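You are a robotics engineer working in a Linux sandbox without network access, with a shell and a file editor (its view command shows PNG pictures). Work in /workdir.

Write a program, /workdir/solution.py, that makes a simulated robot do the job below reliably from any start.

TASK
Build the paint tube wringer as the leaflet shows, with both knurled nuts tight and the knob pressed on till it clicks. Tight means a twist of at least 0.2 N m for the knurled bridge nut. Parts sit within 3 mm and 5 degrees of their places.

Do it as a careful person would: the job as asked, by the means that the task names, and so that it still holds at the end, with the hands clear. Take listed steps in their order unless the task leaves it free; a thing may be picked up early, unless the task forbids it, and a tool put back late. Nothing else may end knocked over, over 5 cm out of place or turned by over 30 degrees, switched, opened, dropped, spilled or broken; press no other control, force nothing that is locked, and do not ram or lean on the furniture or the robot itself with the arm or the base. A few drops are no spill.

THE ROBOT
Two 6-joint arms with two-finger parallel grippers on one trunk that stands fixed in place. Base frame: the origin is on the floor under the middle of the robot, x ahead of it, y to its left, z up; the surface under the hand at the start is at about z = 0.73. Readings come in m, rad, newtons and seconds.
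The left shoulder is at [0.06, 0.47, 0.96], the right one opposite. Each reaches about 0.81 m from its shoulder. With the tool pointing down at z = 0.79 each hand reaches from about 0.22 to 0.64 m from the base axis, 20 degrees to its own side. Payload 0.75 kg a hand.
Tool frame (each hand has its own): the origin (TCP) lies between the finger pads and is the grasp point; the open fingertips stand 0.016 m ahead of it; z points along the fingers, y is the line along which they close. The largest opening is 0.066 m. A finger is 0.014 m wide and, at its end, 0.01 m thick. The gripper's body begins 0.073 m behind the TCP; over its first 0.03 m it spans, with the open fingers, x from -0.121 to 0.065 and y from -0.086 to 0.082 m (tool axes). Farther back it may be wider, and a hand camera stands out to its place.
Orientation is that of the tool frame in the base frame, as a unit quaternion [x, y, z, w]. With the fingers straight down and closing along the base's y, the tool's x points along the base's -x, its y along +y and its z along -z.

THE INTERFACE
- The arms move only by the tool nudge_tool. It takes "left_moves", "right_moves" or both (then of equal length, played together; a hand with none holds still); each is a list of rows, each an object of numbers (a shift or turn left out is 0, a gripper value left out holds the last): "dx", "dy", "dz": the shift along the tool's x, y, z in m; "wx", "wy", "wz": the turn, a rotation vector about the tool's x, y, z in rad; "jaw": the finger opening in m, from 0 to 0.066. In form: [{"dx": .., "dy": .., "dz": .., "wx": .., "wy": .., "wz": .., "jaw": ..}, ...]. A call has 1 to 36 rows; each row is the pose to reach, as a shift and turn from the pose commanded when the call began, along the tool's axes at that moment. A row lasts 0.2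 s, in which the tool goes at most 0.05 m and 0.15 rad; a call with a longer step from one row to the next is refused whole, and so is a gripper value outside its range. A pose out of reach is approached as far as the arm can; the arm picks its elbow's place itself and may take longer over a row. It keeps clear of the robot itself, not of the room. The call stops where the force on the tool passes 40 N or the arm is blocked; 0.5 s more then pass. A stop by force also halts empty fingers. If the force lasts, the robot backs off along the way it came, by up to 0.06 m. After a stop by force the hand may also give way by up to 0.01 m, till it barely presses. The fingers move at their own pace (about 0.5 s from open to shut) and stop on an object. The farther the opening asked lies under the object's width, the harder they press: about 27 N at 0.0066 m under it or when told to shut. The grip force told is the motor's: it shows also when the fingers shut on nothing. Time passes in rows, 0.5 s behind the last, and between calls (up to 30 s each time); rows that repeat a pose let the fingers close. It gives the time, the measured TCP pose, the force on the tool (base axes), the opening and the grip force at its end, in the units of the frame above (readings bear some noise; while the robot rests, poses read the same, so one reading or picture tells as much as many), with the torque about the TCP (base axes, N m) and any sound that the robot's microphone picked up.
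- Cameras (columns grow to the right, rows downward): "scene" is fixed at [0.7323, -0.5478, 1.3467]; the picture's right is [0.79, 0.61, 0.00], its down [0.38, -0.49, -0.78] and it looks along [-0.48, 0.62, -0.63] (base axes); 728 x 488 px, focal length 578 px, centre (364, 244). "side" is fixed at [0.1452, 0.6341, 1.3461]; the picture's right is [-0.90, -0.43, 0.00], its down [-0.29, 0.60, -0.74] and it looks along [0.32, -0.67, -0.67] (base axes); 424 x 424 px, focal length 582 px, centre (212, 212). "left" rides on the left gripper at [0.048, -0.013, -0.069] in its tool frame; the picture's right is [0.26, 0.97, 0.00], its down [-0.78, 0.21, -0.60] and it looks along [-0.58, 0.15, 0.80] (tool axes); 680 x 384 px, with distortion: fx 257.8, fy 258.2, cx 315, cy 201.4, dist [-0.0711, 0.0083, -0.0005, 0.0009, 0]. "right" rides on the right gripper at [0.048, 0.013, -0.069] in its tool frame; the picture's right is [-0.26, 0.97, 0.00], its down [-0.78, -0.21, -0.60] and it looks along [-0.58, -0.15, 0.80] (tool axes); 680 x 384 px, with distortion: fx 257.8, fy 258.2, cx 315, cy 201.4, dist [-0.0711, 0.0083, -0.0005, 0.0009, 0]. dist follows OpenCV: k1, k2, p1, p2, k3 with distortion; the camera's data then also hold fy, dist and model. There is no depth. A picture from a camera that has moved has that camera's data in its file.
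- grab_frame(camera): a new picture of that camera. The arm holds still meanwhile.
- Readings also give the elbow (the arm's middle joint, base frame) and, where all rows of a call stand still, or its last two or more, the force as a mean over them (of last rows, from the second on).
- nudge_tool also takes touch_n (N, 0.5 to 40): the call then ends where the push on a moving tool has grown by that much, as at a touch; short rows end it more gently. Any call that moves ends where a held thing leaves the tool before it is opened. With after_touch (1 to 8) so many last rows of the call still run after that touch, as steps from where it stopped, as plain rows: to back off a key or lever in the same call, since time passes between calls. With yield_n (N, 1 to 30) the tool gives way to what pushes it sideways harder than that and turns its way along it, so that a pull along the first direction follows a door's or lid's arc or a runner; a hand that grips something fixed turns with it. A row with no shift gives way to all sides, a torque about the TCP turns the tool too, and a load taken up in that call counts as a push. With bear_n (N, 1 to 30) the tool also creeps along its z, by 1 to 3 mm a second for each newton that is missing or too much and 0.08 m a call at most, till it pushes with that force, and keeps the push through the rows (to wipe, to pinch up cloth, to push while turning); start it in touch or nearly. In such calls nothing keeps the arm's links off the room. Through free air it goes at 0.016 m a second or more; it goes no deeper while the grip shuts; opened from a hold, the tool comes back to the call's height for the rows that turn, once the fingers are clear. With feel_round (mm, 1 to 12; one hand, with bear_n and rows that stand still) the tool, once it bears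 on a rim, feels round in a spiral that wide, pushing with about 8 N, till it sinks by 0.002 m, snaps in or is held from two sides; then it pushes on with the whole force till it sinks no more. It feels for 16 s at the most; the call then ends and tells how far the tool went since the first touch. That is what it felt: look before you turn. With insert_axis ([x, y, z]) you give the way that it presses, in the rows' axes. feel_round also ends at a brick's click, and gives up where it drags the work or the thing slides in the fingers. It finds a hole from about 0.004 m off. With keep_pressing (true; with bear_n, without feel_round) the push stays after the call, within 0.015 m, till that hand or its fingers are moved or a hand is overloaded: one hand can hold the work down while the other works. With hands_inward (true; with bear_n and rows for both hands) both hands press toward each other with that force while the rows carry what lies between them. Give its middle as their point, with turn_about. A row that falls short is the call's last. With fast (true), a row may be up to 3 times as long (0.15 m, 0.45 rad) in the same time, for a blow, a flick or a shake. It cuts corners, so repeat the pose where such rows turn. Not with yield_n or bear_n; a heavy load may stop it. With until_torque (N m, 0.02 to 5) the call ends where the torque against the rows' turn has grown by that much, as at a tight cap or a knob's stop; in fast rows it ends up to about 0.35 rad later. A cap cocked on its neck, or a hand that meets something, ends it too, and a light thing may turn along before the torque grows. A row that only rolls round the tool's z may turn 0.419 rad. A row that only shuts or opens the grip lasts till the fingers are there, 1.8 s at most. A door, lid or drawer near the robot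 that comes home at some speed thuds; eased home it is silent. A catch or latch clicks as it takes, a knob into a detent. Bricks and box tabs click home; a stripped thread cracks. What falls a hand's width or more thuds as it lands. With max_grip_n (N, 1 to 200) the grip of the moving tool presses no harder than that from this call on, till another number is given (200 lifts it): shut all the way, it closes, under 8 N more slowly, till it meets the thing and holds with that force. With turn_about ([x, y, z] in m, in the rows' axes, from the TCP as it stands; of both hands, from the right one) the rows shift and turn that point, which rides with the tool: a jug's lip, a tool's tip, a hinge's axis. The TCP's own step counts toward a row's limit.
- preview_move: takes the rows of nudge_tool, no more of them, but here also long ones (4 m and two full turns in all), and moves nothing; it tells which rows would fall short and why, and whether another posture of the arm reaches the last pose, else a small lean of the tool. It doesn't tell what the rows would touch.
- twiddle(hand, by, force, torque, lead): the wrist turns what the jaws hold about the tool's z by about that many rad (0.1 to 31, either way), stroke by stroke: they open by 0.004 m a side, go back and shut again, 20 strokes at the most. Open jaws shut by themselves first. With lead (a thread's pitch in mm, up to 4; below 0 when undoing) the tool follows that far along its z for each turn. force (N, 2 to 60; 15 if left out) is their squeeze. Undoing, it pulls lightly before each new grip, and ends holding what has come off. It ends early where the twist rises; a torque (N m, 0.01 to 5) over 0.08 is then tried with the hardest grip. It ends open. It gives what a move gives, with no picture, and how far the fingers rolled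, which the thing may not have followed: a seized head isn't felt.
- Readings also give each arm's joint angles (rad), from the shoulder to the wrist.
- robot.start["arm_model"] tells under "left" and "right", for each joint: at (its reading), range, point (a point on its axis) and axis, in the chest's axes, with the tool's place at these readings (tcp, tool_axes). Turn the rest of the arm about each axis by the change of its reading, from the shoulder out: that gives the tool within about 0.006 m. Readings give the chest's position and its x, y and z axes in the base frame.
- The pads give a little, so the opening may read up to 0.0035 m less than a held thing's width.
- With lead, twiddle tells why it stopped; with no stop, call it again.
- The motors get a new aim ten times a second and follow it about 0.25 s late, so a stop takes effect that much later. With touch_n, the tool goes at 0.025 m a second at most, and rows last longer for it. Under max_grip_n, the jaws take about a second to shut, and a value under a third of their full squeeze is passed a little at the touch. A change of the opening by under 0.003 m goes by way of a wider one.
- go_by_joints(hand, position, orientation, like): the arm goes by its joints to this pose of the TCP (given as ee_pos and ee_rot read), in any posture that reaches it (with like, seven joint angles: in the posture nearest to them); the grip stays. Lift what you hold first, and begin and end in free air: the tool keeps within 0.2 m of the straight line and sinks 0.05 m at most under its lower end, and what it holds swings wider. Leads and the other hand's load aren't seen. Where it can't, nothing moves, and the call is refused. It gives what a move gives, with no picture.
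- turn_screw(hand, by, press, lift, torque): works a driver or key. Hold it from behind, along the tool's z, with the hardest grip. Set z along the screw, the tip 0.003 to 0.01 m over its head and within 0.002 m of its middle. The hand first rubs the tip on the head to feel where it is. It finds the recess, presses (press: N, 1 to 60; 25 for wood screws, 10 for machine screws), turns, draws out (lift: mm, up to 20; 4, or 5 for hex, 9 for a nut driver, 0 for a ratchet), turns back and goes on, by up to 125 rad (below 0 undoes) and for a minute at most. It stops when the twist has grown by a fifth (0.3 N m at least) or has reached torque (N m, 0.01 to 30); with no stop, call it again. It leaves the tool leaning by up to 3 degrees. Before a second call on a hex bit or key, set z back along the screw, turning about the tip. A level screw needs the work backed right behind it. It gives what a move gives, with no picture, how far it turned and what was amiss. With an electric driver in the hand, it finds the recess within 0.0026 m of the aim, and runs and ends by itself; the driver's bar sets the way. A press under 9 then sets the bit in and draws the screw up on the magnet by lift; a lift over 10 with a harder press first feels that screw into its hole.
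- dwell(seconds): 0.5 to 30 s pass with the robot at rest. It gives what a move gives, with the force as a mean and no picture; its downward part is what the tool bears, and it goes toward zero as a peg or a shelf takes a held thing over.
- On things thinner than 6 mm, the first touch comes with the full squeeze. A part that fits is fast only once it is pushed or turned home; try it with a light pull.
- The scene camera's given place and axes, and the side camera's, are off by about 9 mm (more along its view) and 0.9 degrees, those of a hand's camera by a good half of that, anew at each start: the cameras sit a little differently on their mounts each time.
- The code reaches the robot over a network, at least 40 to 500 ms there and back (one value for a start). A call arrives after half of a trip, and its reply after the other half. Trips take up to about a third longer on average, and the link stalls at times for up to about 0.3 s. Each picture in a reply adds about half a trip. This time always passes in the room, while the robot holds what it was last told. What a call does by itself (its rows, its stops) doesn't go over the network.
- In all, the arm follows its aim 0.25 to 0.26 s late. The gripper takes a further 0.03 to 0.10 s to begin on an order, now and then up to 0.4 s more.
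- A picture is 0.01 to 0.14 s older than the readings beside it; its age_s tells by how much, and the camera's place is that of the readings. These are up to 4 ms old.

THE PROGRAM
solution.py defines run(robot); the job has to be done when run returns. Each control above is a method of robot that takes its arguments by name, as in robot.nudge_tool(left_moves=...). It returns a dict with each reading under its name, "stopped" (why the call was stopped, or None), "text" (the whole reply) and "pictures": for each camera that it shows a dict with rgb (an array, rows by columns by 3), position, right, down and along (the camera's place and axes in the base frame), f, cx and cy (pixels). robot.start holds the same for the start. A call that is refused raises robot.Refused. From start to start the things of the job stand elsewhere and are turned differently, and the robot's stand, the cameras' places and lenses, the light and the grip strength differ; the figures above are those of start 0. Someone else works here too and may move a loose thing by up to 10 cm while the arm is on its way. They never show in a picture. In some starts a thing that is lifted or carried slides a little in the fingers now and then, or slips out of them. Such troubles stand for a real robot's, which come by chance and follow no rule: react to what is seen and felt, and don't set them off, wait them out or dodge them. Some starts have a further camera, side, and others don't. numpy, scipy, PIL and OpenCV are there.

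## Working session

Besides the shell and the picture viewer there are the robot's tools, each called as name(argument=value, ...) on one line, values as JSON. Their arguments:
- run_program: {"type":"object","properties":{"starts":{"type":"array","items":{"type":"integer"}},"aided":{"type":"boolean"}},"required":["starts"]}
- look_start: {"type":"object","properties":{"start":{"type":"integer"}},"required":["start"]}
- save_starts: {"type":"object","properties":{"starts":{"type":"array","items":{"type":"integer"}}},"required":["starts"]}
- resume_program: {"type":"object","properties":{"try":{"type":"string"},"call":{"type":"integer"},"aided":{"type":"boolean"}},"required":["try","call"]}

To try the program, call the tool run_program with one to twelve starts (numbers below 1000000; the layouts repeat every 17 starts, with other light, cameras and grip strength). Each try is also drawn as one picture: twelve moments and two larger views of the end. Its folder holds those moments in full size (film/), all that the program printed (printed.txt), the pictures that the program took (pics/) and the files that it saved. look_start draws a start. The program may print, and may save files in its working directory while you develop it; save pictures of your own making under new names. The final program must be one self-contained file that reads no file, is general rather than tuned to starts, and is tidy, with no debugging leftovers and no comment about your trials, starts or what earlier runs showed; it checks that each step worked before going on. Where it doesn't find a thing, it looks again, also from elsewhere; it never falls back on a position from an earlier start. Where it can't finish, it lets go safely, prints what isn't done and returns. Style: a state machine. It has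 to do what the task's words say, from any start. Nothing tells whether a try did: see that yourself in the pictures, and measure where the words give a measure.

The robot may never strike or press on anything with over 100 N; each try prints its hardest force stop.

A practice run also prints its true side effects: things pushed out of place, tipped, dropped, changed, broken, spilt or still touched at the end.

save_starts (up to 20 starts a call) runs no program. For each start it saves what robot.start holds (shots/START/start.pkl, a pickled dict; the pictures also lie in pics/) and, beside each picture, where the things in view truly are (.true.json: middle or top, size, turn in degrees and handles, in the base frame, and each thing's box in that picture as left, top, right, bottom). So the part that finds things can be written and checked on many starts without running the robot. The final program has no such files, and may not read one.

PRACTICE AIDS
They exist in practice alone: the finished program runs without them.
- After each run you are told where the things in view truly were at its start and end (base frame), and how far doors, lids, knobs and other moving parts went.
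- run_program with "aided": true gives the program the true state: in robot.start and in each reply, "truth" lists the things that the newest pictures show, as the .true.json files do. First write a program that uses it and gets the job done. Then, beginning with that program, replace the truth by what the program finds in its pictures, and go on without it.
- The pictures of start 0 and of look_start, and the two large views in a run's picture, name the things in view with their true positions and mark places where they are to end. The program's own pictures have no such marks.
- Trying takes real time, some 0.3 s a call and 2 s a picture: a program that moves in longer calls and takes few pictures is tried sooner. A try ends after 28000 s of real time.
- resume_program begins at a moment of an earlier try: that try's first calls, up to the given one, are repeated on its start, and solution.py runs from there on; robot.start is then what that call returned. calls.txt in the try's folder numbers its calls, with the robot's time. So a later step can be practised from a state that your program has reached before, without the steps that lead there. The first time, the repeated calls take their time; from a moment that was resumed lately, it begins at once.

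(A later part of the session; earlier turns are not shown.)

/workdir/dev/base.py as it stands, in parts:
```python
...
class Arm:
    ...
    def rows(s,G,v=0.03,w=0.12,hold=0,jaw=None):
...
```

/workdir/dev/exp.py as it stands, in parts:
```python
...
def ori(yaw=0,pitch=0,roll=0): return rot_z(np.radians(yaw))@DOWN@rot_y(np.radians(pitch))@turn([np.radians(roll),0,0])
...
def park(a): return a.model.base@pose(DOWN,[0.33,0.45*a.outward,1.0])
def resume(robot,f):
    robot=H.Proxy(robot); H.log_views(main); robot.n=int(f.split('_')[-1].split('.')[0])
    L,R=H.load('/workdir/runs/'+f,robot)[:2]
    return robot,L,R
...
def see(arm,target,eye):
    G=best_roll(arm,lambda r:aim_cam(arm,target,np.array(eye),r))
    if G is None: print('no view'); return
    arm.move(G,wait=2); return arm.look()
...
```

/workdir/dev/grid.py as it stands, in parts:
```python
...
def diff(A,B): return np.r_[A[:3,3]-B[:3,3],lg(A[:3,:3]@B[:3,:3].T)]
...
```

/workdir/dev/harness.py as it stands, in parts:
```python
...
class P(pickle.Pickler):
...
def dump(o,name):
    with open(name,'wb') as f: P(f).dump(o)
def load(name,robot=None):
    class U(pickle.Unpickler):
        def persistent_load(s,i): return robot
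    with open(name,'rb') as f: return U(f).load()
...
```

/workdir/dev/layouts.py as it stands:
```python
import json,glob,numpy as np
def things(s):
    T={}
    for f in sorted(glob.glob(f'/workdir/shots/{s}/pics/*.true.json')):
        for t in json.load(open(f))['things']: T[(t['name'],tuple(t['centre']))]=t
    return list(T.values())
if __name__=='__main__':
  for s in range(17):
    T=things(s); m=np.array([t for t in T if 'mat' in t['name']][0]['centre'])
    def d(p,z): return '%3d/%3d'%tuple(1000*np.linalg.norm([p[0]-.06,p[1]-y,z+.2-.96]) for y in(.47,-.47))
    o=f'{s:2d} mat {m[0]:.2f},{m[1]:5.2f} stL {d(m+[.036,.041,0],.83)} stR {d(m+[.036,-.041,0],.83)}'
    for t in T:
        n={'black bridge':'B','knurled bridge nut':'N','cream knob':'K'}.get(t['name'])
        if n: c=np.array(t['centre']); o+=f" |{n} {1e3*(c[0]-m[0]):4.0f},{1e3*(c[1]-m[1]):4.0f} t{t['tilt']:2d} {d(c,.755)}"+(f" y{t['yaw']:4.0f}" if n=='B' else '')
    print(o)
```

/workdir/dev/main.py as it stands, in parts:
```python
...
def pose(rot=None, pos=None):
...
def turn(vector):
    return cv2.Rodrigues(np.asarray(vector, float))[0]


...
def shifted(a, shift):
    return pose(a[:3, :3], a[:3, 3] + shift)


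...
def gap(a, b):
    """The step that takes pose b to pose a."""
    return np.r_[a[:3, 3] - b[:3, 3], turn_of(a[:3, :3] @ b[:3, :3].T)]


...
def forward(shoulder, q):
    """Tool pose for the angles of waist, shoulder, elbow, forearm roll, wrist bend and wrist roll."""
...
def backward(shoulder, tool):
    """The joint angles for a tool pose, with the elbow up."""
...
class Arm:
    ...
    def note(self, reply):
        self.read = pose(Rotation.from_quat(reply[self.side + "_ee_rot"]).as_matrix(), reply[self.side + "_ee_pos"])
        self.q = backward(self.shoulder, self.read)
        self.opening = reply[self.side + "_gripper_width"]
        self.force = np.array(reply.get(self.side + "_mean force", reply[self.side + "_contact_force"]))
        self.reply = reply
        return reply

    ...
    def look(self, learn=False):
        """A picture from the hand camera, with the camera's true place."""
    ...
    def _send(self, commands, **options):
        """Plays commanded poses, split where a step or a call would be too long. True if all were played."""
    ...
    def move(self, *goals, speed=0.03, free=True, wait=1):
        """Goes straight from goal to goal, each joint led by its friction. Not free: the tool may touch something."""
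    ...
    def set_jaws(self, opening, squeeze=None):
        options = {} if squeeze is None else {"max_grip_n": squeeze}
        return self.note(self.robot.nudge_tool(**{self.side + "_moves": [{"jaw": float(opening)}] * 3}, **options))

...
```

resume_program(try="006_start13", call=45)

```text
start 13: the program ran to its end; ended at 244 s after 109 calls; force stops 0; side effects: none; picture: runs/014_start13/film.png
truly, at the start (base frame, m): steel drive roller middle [0.33, 0.243, 0.753], turned 0.0 degrees; brass roller middle [0.43, 0.255, 0.753], turned 0.0 degrees; black bridge middle [0.486, -0.179, 0.743], turned 178.0 degrees; knurled bridge nut middle [0.375, -0.178, 0.745], turned -135.0 degrees; knurled bridge nut middle [0.53, 0.004, 0.745], turned 105.0 degrees; cream knob middle [0.323, -0.112, 0.749], turned -116.0 degrees; wringer frame middle [0.393, 0.08, 0.784], turned -90.0 degrees; wringer work mat middle [0.39, 0.08, 0.743], turned -90.0 degrees; wringer leaflet middle [0.709, 0.126, 0.863], turned -80.0 degrees
truly, at the end (base frame, m): steel drive roller middle [0.33, 0.243, 0.753], turned 0.0 degrees; brass roller middle [0.43, 0.255, 0.753], turned 0.0 degrees; black bridge middle [0.486, -0.179, 0.743], turned 178.0 degrees; knurled bridge nut middle [0.375, -0.178, 0.745], turned -135.0 degrees; knurled bridge nut middle [0.53, 0.004, 0.745], turned 105.0 degrees; cream knob middle [0.323, -0.112, 0.749], turned -116.0 degrees; wringer frame middle [0.393, 0.08, 0.784], turned -90.0 degrees; wringer work mat middle [0.39, 0.08, 0.743], turned -90.0 degrees; wringer leaflet middle [0.709, 0.126, 0.863], turned -80.0 degrees
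{'left_ee_pos': [0.3846, 0.0782, 0.8956], 'left_ee_rot': [0.701, 0.712, -0.031, 0.009], 'left_contact_force': [-2.5, 5.0, 0.3], 'left_ft_torque': [-0.04, -0.03, 0.05], 'left_gripper_width': 0.0658, 'left_gripper_force': 0.1, 'left_joint angles': [0.855, 0.586, 0.0, 1.26, 0.063, 1.274, -0.717], 'left_elbow': [0.2014, 0.3062, 1.1762], "left joints allow a turn about the tool's z of": [2.269, -3.665]}
```

```bash
cd /workdir; cat > /tmp/t.py <<'E'
import sys; sys.path.insert(0,'/workdir/dev')
from exp import *
import pickle
log=pickle.load(open('/workdir/runs/014_start13/id.pkl','rb'))
q0=log[0][2]; j0=log[0][4][[0,1,3,4,5,6]]-log[0][3]
print('joint-ik',j0*1e3)
np.set_printoptions(precision=0,suppress=True,linewidth=200,floatmode='fixed')
for i,(tag,t,qc,q,j,f,rd) in enumerate(log):
    if tag=='stair' and i%2: continue
    j=j[[0,1,3,4,5,6]]
    print(f'{tag:8s} {(qc-q0)[0]*1e3:4.0f} |',' '.join(f'{x:5.1f}' for x in (q-q0)*1e3),'| lag',' '.join(f'{x:3.0f}' for x in (qc-q)*1e3),'| j',' '.join(f'{x:2.0f}' for x in (j-j0-q)*1e3))
E
python3 /tmp/t.py
```

```text
joint-ik [ 1709.92     0.1      0.19   126.66     0.25 -1442.04]
stair       0 |   3.8   5.7  22.5  -2.4  -3.1  -5.6 | lag  -4  -6 -22   2   3   6 | j  0  0  0  0  0 -0
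stair       4 |   3.8  10.0  20.4  -2.8   0.9   2.9 | lag   0  -6 -16   7   3   1 | j  0  1 -1  0  3 -16
stair       8 |   3.0  14.9  19.7   9.3   3.4   3.1 | lag   5  -7 -12  -1   5   5 | j  1  1 -2 -23  1 -18
stair      12 |   5.4  16.9  19.2   8.8  10.0   5.5 | lag   7  -5  -7   3   2   6 | j -4 -1  2 -23 -1 -23
stair      16 |   8.3  25.1  21.1  13.9  20.4  11.2 | lag   8  -9  -5   2  -4   5 | j -10 -0  1 -32 -3 -34
stair      20 |  13.1  29.5  24.2  17.8  19.3  16.4 | lag   7 -10  -4   2   1   4 | j -18  0 -2 -41 -0 -45
stair      24 |  19.7  36.2  27.9  21.3  31.4  24.9 | lag   4 -12  -4   3  -7  -1 | j -31 -1  2 -49 -2 -60
stair      28 |  22.4  37.7  32.6  29.5  29.7  26.8 | lag   6 -10  -5  -1  -2   1 | j -38  1 -1 -64  1 -65
stair      32 |  28.0  39.0  38.1  29.8  25.0  33.9 | lag   4  -7  -6   2   7  -2 | j -48 -0  0 -64  1 -80
stair      36 |  31.9  45.6  38.0  33.6  36.8  38.0 | lag   4 -10  -2   2  -1  -2 | j -56 -2  3 -73 -2 -87
stair      40 |  36.6  49.7  39.9  35.5  43.0  38.0 | lag   3 -10   0   4  -3   2 | j -66 -0  1 -77  1 -87
stair      44 |  38.1  48.9  52.1  43.9  37.7  40.1 | lag   6  -5  -8   0   6   4 | j -69  1 -2 -92  0 -91
stair      44 |  42.2  54.5  51.5  43.9  48.8  44.1 | lag   2 -10  -8   0  -5  -0 | j -76  0 -1 -92  0 -102
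stair      40 |  41.9  55.0  47.1  39.8  46.7  42.2 | lag  -2 -15  -7   0  -7  -2 | j -76 -0  0 -84 -2 -97
stair      36 |  42.1  54.9  46.4  40.0  37.5  42.4 | lag  -6 -19 -10  -4  -1  -6 | j -76 -0  1 -84 -1 -97
stair      32 |  38.3  55.5  45.6  35.3  35.4  35.7 | lag  -6 -24 -14  -3  -3  -4 | j -70 -1 -0 -75 -0 -84
stair      28 |  35.3  54.1  35.0  33.4  35.3  33.1 | lag  -7 -26  -7  -5  -7  -5 | j -63  1  0 -71  2 -77
stair      24 |  32.0  53.7  33.7  22.8  28.5  27.3 | lag  -8 -30 -10   1  -4  -3 | j -56  1 -0 -50  1 -66
stair      20 |  26.7  53.7  24.7  22.8  33.4  24.7 | lag  -7 -34  -5  -3 -13  -5 | j -45 -1  2 -50 -2 -61
stair      16 |  19.2  53.1  21.7  18.7  22.5  15.7 | lag  -3 -37  -6  -3  -6   0 | j -30 -0  1 -40  0 -44
stair      12 |  17.8  51.2  19.2  12.6  22.6  15.9 | lag  -6 -39  -7  -1 -11  -4 | j -28 -2  2 -31 -2 -43
stair       8 |  14.8  41.9  19.9   9.2  12.8  12.5 | lag  -7 -34 -12  -1  -5  -4 | j -21  1  2 -24 -1 -35
stair       4 |  10.4  40.0  17.1   3.3   6.9   5.6 | lag  -6 -36 -13   1  -3  -2 | j -14  1 -2 -11  2 -25
stair       0 |   6.8  38.9   8.6   1.7  10.3   3.5 | lag  -7 -39  -9  -2 -10  -3 | j -6 -0 -0 -8 -1 -18
stair       0 |   1.3  33.2   9.8   0.3   2.2  -2.9 | lag  -1 -33 -10  -0  -2   3 | j  4  0 -1 -5  2 -6
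stair       4 |   1.3  34.1   8.2   4.5   3.3   0.1 | lag   3 -30  -4  -1   1   4 | j  4 -0  0 -14  1 -13
stair       8 |   1.7  32.8  16.0   8.3   1.2   1.1 | lag   6 -25  -8  -0   7   7 | j  4  1 -0 -22  1 -16
stair      12 |   5.2  32.7  17.1  14.0  12.7   6.9 | lag   7 -21  -5  -2  -1   5 | j -3  1  0 -32 -1 -27
stair      16 |  10.2  32.0  21.8  16.0  13.1  14.2 | lag   6 -16  -6   0   3   2 | j -13  2 -2 -34  1 -41
stair      20 |  16.4  31.6  31.7  17.6  13.8  20.1 | lag   4 -12 -12   2   6  -0 | j -25  2 -2 -39  2 -52
stair      24 |  18.9  31.9  32.4  21.6  21.2  22.9 | lag   5  -8  -8   2   3   1 | j -30  2 -3 -47  4 -57
stair      28 |  22.5  34.7  28.9  27.7  30.2  25.9 | lag   6  -7  -1   0  -2   2 | j -38 -1  1 -60 -2 -65
stair      32 |  28.6  41.2  37.4  27.4  31.5  33.7 | lag   3  -9  -5   5   1  -2 | j -49  1 -2 -60  1 -77
stair      36 |  29.7  42.4  40.7  35.5  33.3  32.5 | lag   6  -6  -5   0   3   3 | j -52  0 -0 -75 -0 -78
hold       38 |  34.7  48.6  42.7  35.3  47.3  38.9 | lag   3 -11  -5   3  -9  -1 | j -62 -1  1 -75 -2 -90
hold       38 |  35.0  48.6  42.9  35.3  46.9  37.8 | lag   3 -11  -5   3  -9   0 | j -62  1  1 -75 -2 -88
hold       38 |  35.3  49.1  42.1  35.3  47.3  38.1 | lag   3 -11  -4   3  -9  -0 | j -62  1  0 -75 -2 -89
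hold       38 |  35.5  49.8  41.5  35.4  47.2  38.4 | lag   2 -12  -3   3  -9  -0 | j -63 -0  1 -75 -2 -89
hold       38 |  36.0  50.2  41.2  35.4  47.1  38.8 | lag   2 -12  -3   3  -9  -1 | j -65 -0  1 -75 -2 -89
hold       38 |  36.1  50.4  40.8  35.4  47.3  38.9 | lag   2 -12  -3   3  -9  -1 | j -65 -1  2 -75 -0 -90
hold       38 |  36.4  50.5  41.0  35.4  47.0  39.2 | lag   2 -12  -3   3  -9  -1 | j -66 -1  2 -75 -0 -90
hold       38 |  36.5  50.9  40.7  35.5  47.0  39.3 | lag   1 -13  -3   3  -9  -1 | j -66 -0  2 -75 -0 -90
ramp2     -22 | -15.1  13.7 -11.8 -17.7 -13.3 -19.3 | lag  -7 -36 -10  -4  -9  -3 | j 38  1 -1 31  1 28
hold      -22 | -15.4  14.1 -14.2 -17.6 -11.3 -19.9 | lag  -7 -36  -8  -4 -11  -2 | j 38  1  1 31 -1 28
ramp2      38 |  31.8  42.5  39.6  35.6  38.2  34.5 | lag   6  -5  -2   2  -0   3 | j -56  0  1 -77 -1 -82
hold       38 |  32.7  42.1  41.5  35.7  36.9  35.5 | lag   5  -4  -3   2   1   3 | j -58  1 -1 -77  0 -83
ramp5     -22 | -15.8  18.5 -12.4 -18.0 -13.5 -18.4 | lag  -6 -41 -10  -4  -9  -4 | j 39  1 -1 32  1 25
hold      -22 | -15.4  18.8 -14.2 -20.1 -12.2 -18.9 | lag  -7 -41  -8  -2 -10  -3 | j 38 -1  1 35  0 25
ramp5      38 |  31.2  34.7  53.5  37.4  30.2  27.9 | lag   7   3 -16   1   8  10 | j -55  1 -1 -80  1 -69
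hold       38 |  32.7  35.5  55.9  37.5  31.1  32.2 | lag   5   3 -18   1   7   6 | j -57  0  1 -80 -0 -76
ramp15    -22 | -18.7  12.2  -7.8 -15.3 -17.9 -23.4 | lag  -3 -34 -14  -7  -4   1 | j 46  0 -1 27  2 34
hold      -22 | -18.7  12.0 -10.5 -15.1 -17.0 -23.6 | lag  -3 -34 -12  -7  -5   2 | j 45  1 -0 27  1 34
ramp15     38 |  34.5  37.2  45.7  33.6  37.5  35.0 | lag   4   1  -8   4   1   3 | j -62 -2  2 -71 -1 -83
hold       38 |  35.1  37.0  48.3  35.7  39.1  37.9 | lag   3   1 -10   2  -1   0 | j -62 -0 -1 -77  1 -86
jump        8 |   7.7  37.4  21.7  11.0  17.4   8.9 | lag   0 -29 -14  -3  -9  -1 | j -7 -1  1 -27  0 -31
hold        8 |   6.2  36.4  22.2  11.3  11.7   6.1 | lag   2 -28 -14  -3  -4   2 | j -5  0 -1 -26  2 -24
jump       38 |  27.9  47.0  46.9  36.7  34.4  24.8 | lag  10  -9  -9   1   4  13 | j -48  1  1 -79  0 -61
hold       38 |  28.5  50.2  46.6  36.6  39.5  28.3 | lag   9 -12  -9   1  -2  10 | j -49 -1 -1 -79  0 -67
jump        8 |   8.5  39.0  32.6  12.5  10.9   4.1 | lag  -0 -31 -25  -5  -3   4 | j -10 -0  1 -29  0 -22
hold        8 |   6.9  36.8  33.6   8.6   7.7   2.4 | lag   1 -29 -26  -1   0   6 | j -6 -0 -0 -22  1 -18
jump       38 |  26.9  47.2  34.5  34.8  38.5  21.3 | lag  11  -9   4   3  -1  17 | j -45 -2  2 -74 -1 -55
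hold       38 |  27.4  46.7  37.2  36.9  38.4  21.3 | lag  11  -9   1   1  -0  17 | j -48 -1 -1 -78 -0 -55
jump       -2 |   1.0  31.5  22.1   1.7   2.0   1.0 | lag  -3 -33 -24  -4  -4  -3 | j  5  0  0 -8 -2 -14
dither10   -2 |   1.0  23.5   3.1  -0.4   0.5  -2.0 | lag  -3 -26  -5  -2  -3   0 | j  7  1 -2 -4  1 -7
hold       -2 |   0.6  24.1   2.5  -0.1  -3.4  -2.4 | lag  -3 -26  -4  -2   1   0 | j  7 -1 -1 -4  0 -6
jump       38 |  37.3  43.3  39.3  33.8  35.9  34.9 | lag   1  -5  -1   4   2   3 | j -67 -1  1 -71 -1 -83
dither10   38 |  38.5  58.8  37.8  39.6  46.0  38.8 | lag  -1 -21   0  -2  -8  -1 | j -70 -1  1 -84 -1 -87
hold       38 |  37.6  58.2  38.8  41.6  43.7  37.3 | lag   0 -20  -1  -4  -6   1 | j -69 -1 -0 -86  1 -86
jump       -2 |  -0.6  38.1   9.2   1.8   6.1   0.4 | lag  -1 -40 -11  -4  -8  -2 | j  8 -1  1 -8 -1 -13
dither20   -2 |  -0.0  15.7   4.6  -1.9   0.7  -2.8 | lag  -2 -18  -7  -0  -3   1 | j  8 -0 -1  2  1 -6
hold       -2 |  -0.2  15.8   4.0  -1.9   1.2  -3.0 | lag  -2 -18  -6  -0  -3   1 | j  8 -0 -1  2  1 -6
jump       38 |  30.1  47.9  23.3  37.5  47.2  27.8 | lag   8 -10  15   1  -9  10 | j -52 -0  1 -79 -2 -66
dither20   38 |  36.4  57.5  43.7  37.1  39.3  33.3 | lag   2 -20  -6   1  -1   5 | j -66  0 -1 -79  3 -79
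hold       38 |  36.4  57.4  43.5  37.1  39.6  33.3 | lag   2 -19  -6   1  -2   5 | j -66  0 -1 -78  2 -79
```

```bash
cd /workdir; cat > solution.py <<'E'
import sys; sys.path.insert(0,'/workdir/dev')
from exp import *
import pickle
def run(robot):
    robot,L,R=resume(robot,'006_start13/state_45.pkl')
    a=L; G=pose(ori(-90),[0.0,0.0,0.16]); a.move(G); log=[]
    def go(tag,rows,**o):
        a.note(robot.nudge_tool(left_moves=rows,**o)); r=rows[-1]
        a.command=a.command@pose(turn([r.get(k,0) for k in('wx','wy','wz')]),[r.get(k,0) for k in('dx','dy','dz')])
        log.append((tag,a.reply['clock'],a.command.copy(),a.read.copy()))
    for i in range(12): go('tiny',[{'dx':1e-5*(-1)**i}])
    for i in range(12): go('0.3mm',[{'dx':3e-4*(-1)**i}])
    for i in range(12): go('0.3mm x6',[{'dx':3e-4*(-1)**i}]*6)
    for i in range(12): go('roll',[{'wz':0.4*(k+1)*(-1)**i} for k in range(5)])
    for i in range(6): go('jaw',[{'jaw':0.03+0.03*(i%2)}])
    for i in range(14): go('z20',[{'dz':0.002*(k+1)*(-1)**i} for k in range(10)])
    for i in range(14): go('z20touch',[{'dz':0.002*(k+1)*(-1)**i} for k in range(10)],touch_n=30)
    for i in range(14): go('z20fast',[{'dz':0.01*(k+1)*(-1)**i} for k in range(2)])
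    C=a.command.copy()
    for i in range(16):
        a.command=shifted(C,[0,0,(0.0005*i if i<8 else 0.02*(i%2))])
        a.note(robot.go_by_joints(hand='left',position=a.command[:3,3].tolist(),orientation=Rotation.from_matrix(a.command[:3,:3]).as_quat().tolist(),like=a.reply['left_joint angles']))
        log.append(('joints',a.reply['clock'],a.command.copy(),a.read.copy()))
    pickle.dump(log,open('id.pkl','wb'))
E
cat > /tmp/t.py <<'E'
import sys; sys.path.insert(0,'/workdir/dev')
from exp import *
import pickle,itertools
log=pickle.load(open(sys.argv[1],'rb'))
for tag,g in itertools.groupby(log,key=lambda l:l[0]):
    g=list(g); e=np.array([gap(l[3],l[2]) for l in g])*1e3
    print(tag,'dt',round((g[-1][1]-g[0][1])/(len(g)-1),2))
    for k in range(3): print('   ','xyz'[k],' '.join(f'{x:5.1f}' for x in e[:,k]))
    print('    rot sd',e[:,3:].std(0))
E
```

```text
(no output)
```

resume_program(try="006_start13", call=45)

```text
start 13: the program ran to its end; ended at 281 s after 113 calls; force stops 0; side effects: none; picture: runs/015_start13/film.png
truly, at the start (base frame, m): steel drive roller middle [0.33, 0.243, 0.753], turned 0.0 degrees; brass roller middle [0.43, 0.255, 0.753], turned 0.0 degrees; black bridge middle [0.486, -0.179, 0.743], turned 178.0 degrees; knurled bridge nut middle [0.375, -0.178, 0.745], turned -135.0 degrees; knurled bridge nut middle [0.53, 0.004, 0.745], turned 105.0 degrees; cream knob middle [0.323, -0.112, 0.749], turned -116.0 degrees; wringer frame middle [0.393, 0.08, 0.784], turned -90.0 degrees; wringer work mat middle [0.39, 0.08, 0.743], turned -90.0 degrees; wringer leaflet middle [0.709, 0.126, 0.863], turned -80.0 degrees
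truly, at the end (base frame, m): steel drive roller middle [0.33, 0.243, 0.753], turned 0.0 degrees; brass roller middle [0.43, 0.255, 0.753], turned 0.0 degrees; black bridge middle [0.486, -0.179, 0.743], turned 178.0 degrees; knurled bridge nut middle [0.375, -0.178, 0.745], turned -135.0 degrees; knurled bridge nut middle [0.53, 0.004, 0.745], turned 105.0 degrees; cream knob middle [0.323, -0.112, 0.749], turned -116.0 degrees; wringer frame middle [0.393, 0.08, 0.784], turned -90.0 degrees; wringer work mat middle [0.39, 0.08, 0.743], turned -90.0 degrees; wringer leaflet middle [0.709, 0.126, 0.863], turned -80.0 degrees
```

```bash
cd /workdir; python3 /tmp/t.py runs/015_start13/id.pkl
```

```text
tiny dt 0.85
    x  -2.1  -2.1  -2.1  -2.0  -2.0  -2.0  -2.0  -2.0  -2.0  -2.0  -2.0  -2.0
    y   6.6   6.5   6.3   6.1   5.9   5.8   5.7   5.6   5.5   5.3   5.2   5.1
    z -10.3 -10.3 -10.2 -10.3 -10.2 -10.2 -10.2 -10.2  -9.9  -9.8  -9.8  -9.8
    rot sd [0.01 0.05 1.41]
0.3mm dt 0.85
    x  -2.0  -2.3  -2.3  -2.2  -1.9  -1.8  -1.7  -1.5  -1.5  -1.4  -1.3  -1.3
    y   4.8   5.4   5.0   5.0   4.8   4.9   4.5   4.5   3.8   3.9   3.4   3.7
    z  -9.7  -9.8  -9.7  -9.4  -9.4 -10.3 -10.1  -9.8  -9.6  -9.7  -9.6  -9.7
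    rot sd [0.83 0.84 0.68]
0.3mm x6 dt 1.85
    x  -1.3  -1.3  -1.3  -1.3  -1.3  -1.3  -1.3  -1.3  -1.2  -1.5  -1.3  -1.3
    y   3.4   3.6   3.3   3.6   3.3   3.5   3.2   3.5   3.1   3.6   3.1   3.4
    z  -9.7  -9.9  -9.8  -9.8  -9.8 -10.0 -10.0 -10.2 -10.2 -10.2 -10.0 -10.2
    rot sd [0.61 0.6  1.23]
roll dt 1.68
    x  -1.1  -0.9  -0.2  -0.8  -1.5  -1.8  -1.3  -1.8  -1.6  -1.8  -0.9  -1.6
    y   3.4   3.3   2.4   2.9   3.7   4.0   3.1   3.0   3.3   3.4   2.6   3.6
    z -10.2 -10.3 -10.5 -10.4 -10.4 -10.4 -11.1 -10.9 -10.8 -10.9 -10.9 -11.2
    rot sd [ 1.83  1.99 12.49]
jaw dt 1.06
    x  -0.5  -0.3  -0.6  -0.3  -1.1  -0.9
    y   2.5   2.3   2.6   2.2   2.9   2.5
    z -11.0 -11.1 -11.1 -11.3 -11.4 -11.4
    rot sd [1.35 1.35 0.06]
z20 dt 2.65
    x   0.5  -4.2   1.0  -4.5   1.3  -3.6   0.1  -3.3   0.7  -4.3   0.4  -3.9   0.9  -4.2
    y   3.1   6.2   1.7   6.4   1.7   4.9   2.7   4.5   1.9   6.1   2.1   5.2   1.6   5.3
    z  -4.0 -21.4  -5.3 -23.7  -4.3 -22.0  -6.5 -20.8  -5.0 -23.2  -5.2 -21.1  -4.7 -22.3
    rot sd [13.42 11.78  1.25]
z20touch dt 2.65
    x   0.3  -3.7  -0.3  -3.4   0.2  -4.6  -0.2  -4.7   0.2  -3.7  -0.5  -4.8   0.0  -4.7
    y   2.0   4.5   2.9   4.3   1.9   5.6   2.0   5.4   1.7   4.3   2.0   5.3   1.9   5.1
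    z  -5.6 -20.5  -6.7 -21.1  -4.9 -23.1  -5.3 -22.2  -4.6 -21.3  -5.4 -22.0  -5.3 -21.5
    rot sd [12.81 11.16  1.22]
z20fast dt 1.04
    x  -0.1  -5.6   0.2  -4.4   0.2  -4.0   0.7  -4.9   0.4  -5.5  -0.7  -3.9  -0.1  -4.1
    y   1.8   6.0   1.5   4.4   1.5   3.9   0.7   5.4   1.5   5.6   2.2   4.1   1.6   4.2
    z  -5.0 -23.0  -4.2 -20.7  -4.1 -20.3  -4.9 -23.8  -5.5 -24.7  -6.5 -20.9  -5.8 -21.6
    rot sd [13.52 12.14  0.87]
joints dt 0.87
    x  -3.9  -4.0  -3.9  -4.0  -4.1  -4.1  -4.4  -4.3  -3.1  -4.1  -1.4  -4.3  -1.4  -4.3  -1.3  -4.4
    y   4.0   4.2   4.2   4.3   4.3   4.4   4.6   4.5   3.4   4.3   1.2   4.7   1.4   4.7   1.0   4.7
    z -21.3 -21.6 -21.8 -22.1 -22.1 -22.3 -22.5 -22.7 -19.0 -24.2 -10.3 -24.7 -10.3 -24.0  -9.4 -23.7
    rot sd [8.04 6.97 1.72]
```

```bash
cd /workdir; cat > solution.py <<'E'
import sys; sys.path.insert(0,'/workdir/dev')
from exp import *
import pickle
def run(robot):
    robot,L,R=resume(robot,'006_start13/state_45.pkl')
    a=L; G=pose(ori(-90),[0.0,0.0,0.16]); a.move(G); log=[]
    qc=backward(a.shoulder,a.command)
    def go(tag,q):
        a.command=forward(a.shoulder,q)
        a.note(robot.go_by_joints(hand='left',position=a.command[:3,3].tolist(),orientation=Rotation.from_matrix(a.command[:3,:3]).as_quat().tolist(),like=a.reply['left_joint angles']))
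        log.append((tag,a.reply['clock'],q.copy(),a.q.copy(),np.array(a.reply['left_joint angles']),a.force.copy(),a.read.copy()))
    d=np.array([1,1,1,1,1,1])*1e-3
    for way,n in ((1,14),(-1,18)):
        for i in range(n):
            qc=qc+way*3*d; go('st',qc)
    h=np.array([5,14,3,2,3,3])*1e-3
    for i in range(8):
        qc=qc+(-1)**i*(2*h+3*d); go('rev3',qc)
    for i in range(6):
        qc=qc+(-1)**i*(2*h+20*d); go('rev20',qc)
    for i in range(6):
        qc=qc+(-1)**i*(2*h+60*d); go('rev60',qc)
    pickle.dump(log,open('id.pkl','wb'))
E
cat > /tmp/t.py <<'E'
import sys; sys.path.insert(0,'/workdir/dev')
from exp import *
import pickle
log=pickle.load(open(sys.argv[1],'rb'))
J=lambda l:l[4][[0,1,3,4,5,6]]*[-1,1,1,-1,1,-1]
q0=log[0][2]; t0=log[0][1]
for i,l in enumerate(log):
    tag,t,qc=l[:3]; q=J(l)
    print(f'{tag:6s} {t-t0:4.1f}|',' '.join(f'{x:3.0f}' for x in (q-q0)*1e3),'| lag',' '.join(f'{x:3.0f}' for x in (qc-q)*1e3)); t0=t
E
```

```text
(no output)
```

resume_program(try="006_start13", call=45)

```text
start 13: the program ran to its end; ended at 155 s after 53 calls; force stops 0; side effects: none; picture: runs/016_start13/film.png
truly, at the start (base frame, m): steel drive roller middle [0.33, 0.243, 0.753], turned 0.0 degrees; brass roller middle [0.43, 0.255, 0.753], turned 0.0 degrees; black bridge middle [0.486, -0.179, 0.743], turned 178.0 degrees; knurled bridge nut middle [0.375, -0.178, 0.745], turned -135.0 degrees; knurled bridge nut middle [0.53, 0.004, 0.745], turned 105.0 degrees; cream knob middle [0.323, -0.112, 0.749], turned -116.0 degrees; wringer frame middle [0.393, 0.08, 0.784], turned -90.0 degrees; wringer work mat middle [0.39, 0.08, 0.743], turned -90.0 degrees; wringer leaflet middle [0.709, 0.126, 0.863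], turned -80.0 degrees
truly, at the end (base frame, m): steel drive roller middle [0.33, 0.243, 0.753], turned 0.0 degrees; brass roller middle [0.43, 0.255, 0.753], turned 0.0 degrees; black bridge middle [0.486, -0.179, 0.743], turned 178.0 degrees; knurled bridge nut middle [0.375, -0.178, 0.745], turned -135.0 degrees; knurled bridge nut middle [0.53, 0.004, 0.745], turned 105.0 degrees; cream knob middle [0.323, -0.112, 0.749], turned -116.0 degrees; wringer frame middle [0.392, 0.08, 0.784], turned -90.0 degrees; wringer work mat middle [0.39, 0.08, 0.743], turned -90.0 degrees; wringer leaflet middle [0.709, 0.126, 0.863], turned -80.0 degrees
```

```bash
cd /workdir; python3 /tmp/t.py runs/016_start13/id.pkl; tail -1 runs/016_start13/replies.txt | cut -c1-900
```

```text
st      0.0|   3   7  22  -3  -4  -7 | lag  -3  -7 -22   3   4   7
st      0.9|   3  10  19  -3  -1   0 | lag   0  -7 -16   6   4   3
st      0.8|   3  14  19   1   4   7 | lag   3  -8 -13   5   2  -1
st      0.9|   3  15  19   4   6   7 | lag   6  -6 -10   5   3   2
st      0.8|   6  22  19  11  15   9 | lag   6 -10  -7   1  -3   3
st      0.9|   8  24  19  13  15  12 | lag   7  -9  -4   2  -0   3
st      0.8|  10  26  24  20  17  14 | lag   8  -8  -6  -2   1   4
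st      0.9|  15  31  31  20  24  19 | lag   6 -10 -10   1  -3   2
st      0.8|  18  31  35  20  17  24 | lag   6  -7 -11   4   7  -0
st      0.8|  18  33  36  27  20  24 | lag   9  -6  -9  -0   7   3
st      0.9|  24  38  36  29  29  26 | lag   6  -8  -6   1   1   4
st      0.9|  29  43  40  30  34  31 | lag   4 -10  -7   3  -1   2
st      0.8|  29  43  42  34  32  33 | lag   7  -7  -6   2   4   3
st      0.8|  31  47  43  39  34  33 | lag   8  -8  -4  -0   5   6
st      0.9|  31  47  43  36  37  36 | lag   5 -11  -7  -0  -1  -0
st      0.8|  31  47  43  34  32  36 | lag   2 -14 -10  -1   1  -3
st      0.9|  31  47  43  32  32  33 | lag  -1 -17 -13  -2  -2  -3
st      0.8|  31  47  43  32  30  31 | lag  -4 -20 -16  -5  -3  -4
st      0.9|  29  47  40  30  24  28 | lag  -5 -23 -16  -6  -0  -4
st      0.8|  27  47  36  27  20  24 | lag  -6 -26 -15  -6   1  -3
st      0.9|  22  47  36  25  18  21 | lag  -4 -29 -18  -7  -0  -3
st      0.8|  22  45  29  15  20  21 | lag  -7 -30 -14  -0  -5  -6
st      0.9|  20  45  24   9  17  17 | lag  -8 -33 -12   3  -5  -5
st      0.8|  15  43  22   9   6  12 | lag  -6 -34 -13  -0   3  -3
st      0.8|  13  42  22   6   4   9 | lag  -7 -36 -16  -0   2  -3
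st      0.9|  12  40  21   4   6   9 | lag  -9 -37 -18  -1  -3  -6
st      0.8|   5  35  14   4  -3   2 | lag  -5 -35 -14  -4   3  -2
st      0.8|   5  35  12   1  -3  -2 | lag  -8 -38 -15  -4  -0  -1
st      0.9|   1  29  12  -5  -6  -4 | lag  -7 -35 -18  -1  -0  -2
st      0.8|  -2  29  -0  -5  -1  -7 | lag  -7 -38  -9  -4  -8  -2
st      0.9|  -4  26  -0  -8  -6 -11 | lag  -8 -38 -12  -4  -6  -1
st      0.8|  -8  19  -2 -12 -17 -14 | lag  -7 -34 -13  -3   2  -1
rev3    0.9|  -8  21   1 -13 -11 -11 | lag   6  -5  -7   5   5   5
rev3    0.8|  -9  21   1 -10 -17 -12 | lag  -6 -36 -16  -5   2  -3
rev3    0.9|  -8  28   1 -10  -4  -9 | lag   6 -12  -7   2  -2   3
rev3    0.9|  -8  26  -0 -13 -11  -9 | lag  -7 -41 -15  -2  -4  -6
rev3    0.9|  -8  26  -0 -12 -10  -9 | lag   6 -10  -6   4   4   3
rev3    0.8|  -8  26  -2 -12 -10 -11 | lag  -7 -41 -13  -3  -5  -4
rev3    0.9|  -8  24   3  -8 -13 -11 | lag   6  -8  -9  -0   7   5
rev3    0.9|  -8  24   1 -13 -11 -11 | lag  -7 -39 -16  -2  -4  -4
rev20   0.8|  12  38  15   4   8  10 | lag   3  -5  -4   5   3   1
rev20   1.0|  -9  21   5 -13 -17  -7 | lag  -6 -36 -20  -2   2  -8
rev20   0.8|  10  38  15   8   6   5 | lag   5  -5  -4   1   5   6
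rev20   0.9|  -8  24   1 -15 -10  -5 | lag  -7 -39 -16  -0  -5 -10
rev20   0.9|  10  38  15   9   8   5 | lag   5  -5  -4  -0   3   6
rev20   1.0|  -9  26  -4 -13  -4  -9 | lag  -6 -41 -11  -2 -11  -6
rev60   0.9|  53  78  54  46  43  45 | lag   2  -5  -3   3   8   6
rev60   0.9| -15  24  -0 -12  -8 -11 | lag   0 -39 -15  -3  -7  -4
rev60   1.1|  53  80  50  48  50  40 | lag   2  -7   1   1   1  11
rev60   0.9| -15  24  -2 -12  -6  -9 | lag   0 -39 -13  -3  -9  -6
rev60   0.9|  53  76  56  46  43  45 | lag   2  -3  -5   3   8   6
rev60   1.0| -16  22  -2  -8  -6 -11 | lag   1 -37 -13  -7  -9  -4
98 go_by_joints {'hand': 'left', 'position': [0.38414203219620774, 0.061262252542095635, 0.9161544560222642], 'orientation': [0.7042631086625896, 0.7077904206953319, -0.039548677255774094, 0.03849800353459155], 'like': [0.805, 0.661, 0.0, 1.292, 0.014, 1.325, -0.773]} clock: 154.5 | left_ee_pos: [0.3795, 0.0669, 0.8925] | left_ee_rot: [0.707, 0.706, -0.035, 0.01] | left_contact_force: [0.4, -0.3, -1.5] | left_ft_torque: [0.09, 0.0, -0.03] | left_gripper_width: 0.0658 | left_gripper_force: 0.2 | left_joint angles: [0.874, 0.607, 0.0, 1.234, 0.068, 1.276, -0.717] | right_ee_pos: [0.3282, -0.4406, 1.008] | right_ee_rot: [0.058, 0.998, 0.029, 0.005] | right_contact_force: [0.2, 0.6, 0.0] | right_ft_torque: [0.03, 0.0, 0.06] | right_gripper_width: 0.0659 | right_gripper_force: 0.1 | right_joint angles: [0.066, -0.288, 0.0, 2.051, 0.059, 1.363, 0.169]
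```

```bash
cd /workdir; grep -B1 seen runs/006_start13/printed.txt runs/006_start3/printed.txt | cut -d- -f2- | cut -c1-110 | head -30; cat runs/006_start13/pics/009_left.json
```

```text
   [-0.99 -0.48  0.48] [-0.05  0.14 -0.15] [-1.11 -0.84 -0.15 -2.5   1.98  2.09] [ 1. -1. -1. -1. -1.  1.]
1.13  0.3   0.08] c [ -0.72 -18.31 -11.94   0.46  -0.15  -0.37] h [6.24 9.87 8.9  2.15 2.17 6.17]
-
   [-0.41  0.28 -3.04] [ 0.19  0.33 -0.04] [ 0.57  6.46 -1.08 -2.18  0.98  1.99] [ 1. -1.  1.  1. -1. -1.]
3.26] c [ -0.59 -22.56 -12.09   1.3    0.45  -1.86] h [ 6.3  14.44 10.39  2.95  2.94  5.86]
-
   [ 1.33 -1.24  1.59] [-0.36 -0.18 -0.19] [ 1.01 -0.14 -5.28 -1.94 -1.37  4.9 ] [ 1. -1. -1. -1. -1.  1.]
0.52  1.5 ] c [ -1.04 -23.68  -6.83   0.93   0.02  -1.25] h [ 6.58 13.15  6.64  1.93  2.39  4.42]
-
   [-0.36 -0.31  0.29] [-0.07  0.08  0.07] [-0.3  -0.61 -0.21 -2.31  0.87 -0.04] [-1.  1. -1. -1. -1.  1.]
0.01  0.16] c [ -0.44 -16.86  -9.     0.32   0.23   0.09] h [6.17 9.48 6.69 1.28 1.15 3.86]
-
   [-0.5   0.63 -0.83] [0.08 0.13 0.12] [ 0.52  1.38  1.43 -1.02 -0.17 -0.89] [ 1. -1.  1. -1.  1.  1.]
0.62  0.66 -1.2 ] c [ -1.96 -20.4   -5.99   1.04   0.75  -3.35] h [ 6.27 10.57  6.11  1.24  1.03  5.25]
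-
   [ 1.32  1.36 -0.79] [0.08 0.34 0.15] [ 5.04  2.57 -1.9  -4.18  3.72  3.17] [ 1. -1.  1.  1.  1.  1.]
0.85] c [ -0.7  -24.22 -10.44   0.33  -1.2   -0.89] h [ 5.53 11.03  6.11  4.96  1.    2.59]
-
   [-0.62 -0.73  0.8 ] [-0.22  0.12 -0.04] [-0.24 -1.44 -0.11 -4.12 -0.52  1.62] [ 1.  1. -1. -1.  1.  1.]
1.15 -1.31  1.29] c [ -0.25 -21.54 -11.46   0.16   0.34  -0.67] h [ 5.69 12.09  6.46  2.11  1.08  1.64]
-
   [ 0.11 -0.79 -0.18] [-0.17  0.19 -0.19] [ 1.    2.5  -3.93 -4.57  0.79  5.62] [ 1.  1. -1. -1. -1.  1.]
0.03 -0.94  0.32] c [ -0.87 -22.15 -11.13   0.4   -0.3   -1.65] h [ 5.59 12.55  6.84  1.    1.09  1.01]
-
   [ 0.32 -0.52  1.16] [-0.29 -0.14  0.16] [ 0.28 -3.59  1.19 -0.7  -3.12 -2.12] [-1.  1.  1.  1. -1. -1.]
0.1   0.83] c [ -0.75 -16.16  -9.68   0.21  -0.28  -2.48] h [ 5.3  12.24  6.24  1.14  1.14  1.  ]
-
   [-0.73  0.61  0.09] [-0.17 -0.01 -0.1 ] [-0.01 -3.52  6.24 -2.12 -5.32  3.18] [-1.  1. -1.  1.  1. -1.]
1.05  0.48  0.12] c [ -0.07 -15.06 -11.28  -0.53   0.99  -0.75] h [ 5.72 11.88  8.17  2.21  2.52  2.23]
{"position": [0.3839, 0.2281, 0.98], "right": [0.9924, 0.1174, -0.0364], "down": [0.1151, -0.7837, 0.6104], "along": [0.0431, -0.6099, -0.7913], "f": 257.8, "cx": 315.0, "cy": 201.4, "fy": 258.2, "dist": [-0.0711, 0.0083, -0.0005, 0.0009, 0], "model": "radial", "age_s": 0.114}
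```

```bash
cd /workdir; cat > solution.py <<'E'
import sys; sys.path.insert(0,'/workdir/dev')
from exp import *
import pickle
def run(robot):
    robot,L,R=resume(robot,'006_start13/state_45.pkl')
    a=L; G=pose(ori(-90),[0.0,0.0,0.26]); a.move(G); log=[]
    qc=backward(a.shoulder,a.command)
    d=np.array([-1,1,-1,1,1,1])*1e-3*[1,1,0.7,0.3,0.5,0.5]
    def go(tag,qs):
        a._send([forward(a.shoulder,q) for q in qs]); log.append((tag,a.reply['clock'],qs[-1].copy(),a.q.copy(),np.array(a.reply['left_joint angles']),a.force.copy(),a.read.copy()))
    go('pre',[qc+d*40]); qc=qc+d*40
    for tag,steps,n in (('1x4',[4],12),('20x.2',[.2]*20,12),('8x.5',[.5]*8,12),('taper',[2,1,.5,.25,.12,.06,.03],12),('1x.5',[.5],14),('1x1',[1],12)):
        for i in range(n):
            qs=[qc+d*s for s in np.cumsum(steps)]; qc=qs[-1]; go(tag,qs)
    pickle.dump(log,open('id.pkl','wb'))
E
cat > /tmp/t.py <<'E'
import sys; sys.path.insert(0,'/workdir/dev')
from exp import *
import pickle,itertools
log=pickle.load(open(sys.argv[1],'rb'))
J=lambda l:l[4][[0,1,3,4,5,6]]*[-1,1,1,-1,1,-1]
sh=np.array([0.06,0.47,0.96])
for tag,g in itertools.groupby(log,key=lambda l:l[0]):
    g=list(g); e=np.array([gap(l[6],forward(sh,l[2])) for l in g])*1e3
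    print(tag,'sd',e.std(0))
    for k in range(3): print('   ','xyz'[k],' '.join(f'{x:5.1f}' for x in e[:,k]))
    for k in (0,1,2,4): print('   q',k,' '.join(f'{1e3*(l[2]-J(l))[k]:3.0f}' for l in g))
E
```

```text
(no output)
```

resume_program(try="006_start13", call=45)

```text
start 13: the program ran to its end; ended at 251 s after 76 calls; force stops 0; side effects: none; picture: runs/017_start13/film.png
truly, at the start (base frame, m): steel drive roller middle [0.33, 0.243, 0.753], turned 0.0 degrees; brass roller middle [0.43, 0.255, 0.753], turned 0.0 degrees; black bridge middle [0.486, -0.179, 0.743], turned 178.0 degrees; knurled bridge nut middle [0.375, -0.178, 0.745], turned -135.0 degrees; knurled bridge nut middle [0.53, 0.004, 0.745], turned 105.0 degrees; cream knob middle [0.323, -0.112, 0.749], turned -116.0 degrees; wringer frame middle [0.393, 0.08, 0.784], turned -90.0 degrees; wringer work mat middle [0.39, 0.08, 0.743], turned -90.0 degrees; wringer leaflet middle [0.709, 0.126, 0.863], turned -80.0 degrees
truly, at the end (base frame, m): steel drive roller middle [0.33, 0.243, 0.753], turned 0.0 degrees; brass roller middle [0.43, 0.255, 0.753], turned 0.0 degrees; black bridge middle [0.486, -0.179, 0.743], turned 178.0 degrees; knurled bridge nut middle [0.375, -0.178, 0.745], turned -135.0 degrees; knurled bridge nut middle [0.53, 0.004, 0.745], turned 105.0 degrees; cream knob middle [0.323, -0.112, 0.749], turned -116.0 degrees; wringer frame middle [0.393, 0.08, 0.784], turned -90.0 degrees; wringer work mat middle [0.39, 0.08, 0.743], turned -90.0 degrees; wringer leaflet middle [0.709, 0.126, 0.863], turned -80.0 degrees
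```

```bash
cd /workdir; python3 /tmp/t.py runs/017_start13/id.pkl
```

```text
pre sd [0. 0. 0. 0. 0. 0.]
    x  -2.1
    y   3.3
    z  -9.5
   q 0  -1
   q 1  -6
   q 2 -21
   q 4   1
1x4 sd [0.9  0.54 0.89 3.65 3.85 1.72]
    x  -0.3   1.6   0.6  -0.2   0.2  -0.0  -0.1  -0.8  -0.4   1.4   0.5   2.4
    y   3.8   4.1   4.1   3.6   3.1   5.2   4.6   4.0   3.9   3.9   3.2   3.5
    z  -9.1  -8.1  -7.6  -7.7  -6.7  -9.5  -9.2  -9.2  -9.4  -9.3  -9.5  -8.5
   q 0  -5  -9  -8  -7  -4  -6  -6  -5  -4  -8  -5  -6
   q 1  -7  -7  -5  -4   0  -5  -4  -6 -10 -12 -16 -12
   q 2 -17 -15 -18 -21 -21 -24 -26 -20 -16 -11  -5  -7
   q 4   1   1   3   4   9   1   6   1  -2  -2  -9  -0
20x.2 sd [0.43 0.53 0.55 2.82 1.99 2.31]
    x   2.2   1.1   1.7   1.1   1.1   1.0   1.5   1.0   2.0   2.0   1.1   1.5
    y   2.5   4.0   3.3   3.1   3.6   3.1   3.3   1.8   3.7   3.1   3.1   3.2
    z  -7.9  -8.8  -9.1  -9.5  -8.3  -9.2  -8.5  -9.8  -8.9  -8.2  -9.2  -9.5
   q 0  -6  -5  -5  -4  -5  -5  -6  -3  -5  -5  -4  -5
   q 1 -10 -10 -13 -10  -6 -14 -12 -17 -13  -9 -10 -15
   q 2 -11 -14  -9 -16 -17  -8  -9  -4  -9 -12 -13  -6
   q 4   6  -1   1   5   5  -3  -0  -1  -1   5   3  -4
8x.5 sd [0.44 0.57 0.59 3.1  1.6  1.91]
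    x   1.7   1.8   2.0   1.9   2.1   3.0   2.4   2.3   1.5   1.6   1.4   2.3
    y   2.8   3.6   3.1   3.9   2.5   2.8   4.4   3.9   3.3   4.1   3.4   2.8
    z  -8.2  -9.5  -8.8  -9.4  -9.3 -10.1  -9.3  -8.9  -8.6 -10.4  -8.9  -9.3
   q 0  -5  -6  -6  -7  -7  -8  -8  -7  -6  -6  -5  -7
   q 1 -13 -16 -12 -15 -14 -14 -11 -11  -9 -17 -15 -14
   q 2  -8  -5 -10  -8  -7  -9 -11 -12 -15  -6  -8  -7
   q 4  -0  -3   2  -3   1   7  -0  -0   4  -6  -1   3
taper sd [0.64 0.59 0.82 4.44 2.26 2.09]
    x   2.2   2.4   2.6   1.6   2.8   1.9   1.3   1.1   2.6   3.0   1.7   1.2
    y   2.7   3.0   3.2   3.8   4.3   2.4   4.1   3.2   2.7   3.5   3.7   4.1
    z  -8.4  -8.4 -11.0  -9.9 -10.3  -9.2  -9.8  -9.2  -8.1  -9.9  -9.6  -9.2
   q 0  -6  -7  -7  -6 -10  -5  -6  -4  -7  -9  -6  -6
   q 1 -10 -10 -16 -12 -17 -14 -17 -15 -11  -9  -7 -11
   q 2 -10 -13 -11 -13  -6  -7  -5  -5  -8 -18 -21 -13
   q 4   3   6   3   1  -5   2  -8  -3   3  12  10  -2
1x.5 sd [0.41 0.32 0.13 2.56 1.46 1.58]
    x   1.5   1.6   2.1   1.9   2.0   2.1   2.2   2.3   2.9   3.0   2.5   2.0   2.2   2.3
    y   3.8   3.9   3.4   3.2   3.2   3.3   3.4   3.5   3.4   3.4   3.3   4.1   4.1   4.0
    z  -9.2  -9.0  -9.2  -9.1  -9.3  -9.2  -9.2  -9.1  -9.2  -9.2  -9.4  -9.5  -9.5  -9.3
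   q 0  -6  -7  -7  -7  -7  -8  -8  -9  -9 -10  -6  -7  -7  -8
   q 1 -15 -14 -16 -15 -15 -14 -14 -13 -13 -12 -12 -12 -12 -11
   q 2  -6  -6  -7  -6  -7  -8  -8  -8  -9  -9 -11 -12 -12 -10
   q 4  -4  -4  -1  -1   2   2   2   2   5   5   5  -1  -0  -0
1x1 sd [0.4  0.92 0.48 2.81 1.69 1.96]
    x   2.7   2.8   2.6   2.9   1.8   1.9   2.0   2.3   2.6   2.9   3.1   2.8
    y   4.2   4.2   4.3   4.0   1.9   2.7   3.3   3.4   3.4   1.9   2.1   2.0
    z  -9.0  -8.7  -9.5  -9.9  -9.9 -10.3 -10.0  -9.8  -9.2  -9.3  -9.1  -9.0
   q 0  -9  -8  -9 -10  -6  -7  -8  -7  -8  -8  -7  -8
   q 1 -10 -11 -12 -16 -15 -14 -13 -12 -18 -17 -16 -15
   q 2 -11 -12 -13  -6  -7 -12 -12 -13  -2  -2  -3  -4
   q 4   0   1   1  -1   6   7   5   4  -6   4   4   5
```

```bash
cd /workdir; cat > /tmp/t.py <<'E'
import sys; sys.path.insert(0,'/workdir/dev')
from exp import *
import pickle,itertools
J=lambda l:l[4][[0,1,3,4,5,6]]*[-1,1,1,-1,1,-1]
sh=np.array([0.06,0.47,0.96])
for run in ('014','016','017'):
    log=pickle.load(open(f'runs/{run}_start13/id.pkl','rb'))
    C=np.array([l[2] for l in log]); Q=np.array([J(l) for l in log]); P=np.array([forward(sh,c)[:3,3] for c in C])
    lag=(C-Q)*1e3; 
    ways=np.sign(np.diff(C,axis=0,prepend=C[:1]))
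    for j in (3,4,5):
        A=np.c_[np.ones(len(C)),ways[:,j]]; r=lag[:,j]-A@np.linalg.lstsq(A,lag[:,j],rcond=None)[0]
        o=f'{run} q{j} sd {r.std():.1f}'
        for name,X in (('x',P[:,0]),('y',P[:,1]),('z',P[:,2]),('qj',C[:,j])):
            f=np.linspace(1/0.012,1/0.0006,4000); s=np.abs(np.exp(2j*np.pi*np.outer(f,X))@r)/len(r)/r.std(); o+=f' | {name} {1e3/f[s.argmax()]:.3f} {s.max():.2f}'
        print(o)
    # reading lattice
    for j in range(6):
        f=np.linspace(1/0.006,1/0.00115,4000); s=np.abs(np.exp(2j*np.pi*np.outer(f,Q[:,j])).mean(1)); print('  enc',j,round(1e3/f[s.argmax()],3),round(s.max(),2),end='')
    print()
E
python3 /tmp/t.py
```

```text
014 q3 sd 2.1 | x 2.998 0.34 | y 0.928 0.39 | z 1.420 0.41 | qj 0.642 0.36
014 q4 sd 3.8 | x 1.161 0.18 | y 10.331 0.22 | z 1.881 0.21 | qj 0.706 0.21
014 q5 sd 3.4 | x 1.407 0.23 | y 0.852 0.28 | z 1.663 0.28 | qj 0.931 0.24
  enc 0 2.35 0.59  enc 1 1.76 0.63  enc 2 1.758 0.54  enc 3 1.757 0.61  enc 4 2.361 0.55  enc 5 1.737 0.56
016 q3 sd 2.3 | x 6.552 0.30 | y 1.238 0.32 | z 0.820 0.32 | qj 2.765 0.32
016 q4 sd 3.7 | x 5.800 0.30 | y 1.215 0.34 | z 2.799 0.34 | qj 1.590 0.31
016 q5 sd 2.5 | x 6.502 0.34 | y 1.974 0.37 | z 3.585 0.34 | qj 0.910 0.34
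  enc 0 2.34 0.47  enc 1 1.742 0.66  enc 2 1.739 0.54  enc 3 1.751 0.6  enc 4 2.331 0.52  enc 5 1.744 0.63
017 q3 sd 1.9 | x 0.724 0.34 | y 1.125 0.32 | z 1.277 0.39 | qj 1.218 0.31
017 q4 sd 4.0 | x 11.667 0.31 | y 1.734 0.28 | z 1.430 0.30 | qj 0.639 0.30
017 q5 sd 2.5 | x 1.394 0.39 | y 1.228 0.35 | z 0.623 0.42 | qj 0.991 0.47
  enc 0 2.34 0.57  enc 1 2.341 0.54  enc 2 2.345 0.56  enc 3 1.747 0.55  enc 4 2.349 0.58  enc 5 1.754 0.62
```

```bash
cd /workdir
cat > solution.py <<'E'
import sys; sys.path.insert(0,'/workdir/dev')
from exp import *
def run(robot):
    robot,L,R=resume(robot,'006_start3/state_45.pkl')
    p=np.array([0.02,-0.08,0.17]); out=[]
    for yaw,jaw in ((0,0.066),(90,0.066),(90,0.0),(180,0.02)):
        R.move(pose(ori(yaw),p)); R.set_jaws(jaw); vr=R.look()
        for eye in ([0.02,0.2,0.26],):
            v=see(L,p+[0,0,0.09],eye); out.append((v,R.tool,R.opening,R.q,R.model))
    H.dump(out,'out.pkl')
    # fingers at several openings against the plain mat
    L.move(park(L)); R.move(park(R))
    for a in (L,R):
        a.move(pose(ori(-90*a.outward),[0.0,0.23*a.outward,0.05]) if a is R else pose(ori(-90),[-0.11,0.1,0.06]))
        for jaw in (0.066,0.046,0.026,0.0): a.set_jaws(jaw); a.look()
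        a.move(park(a))
E
```

```text
(no output)
```

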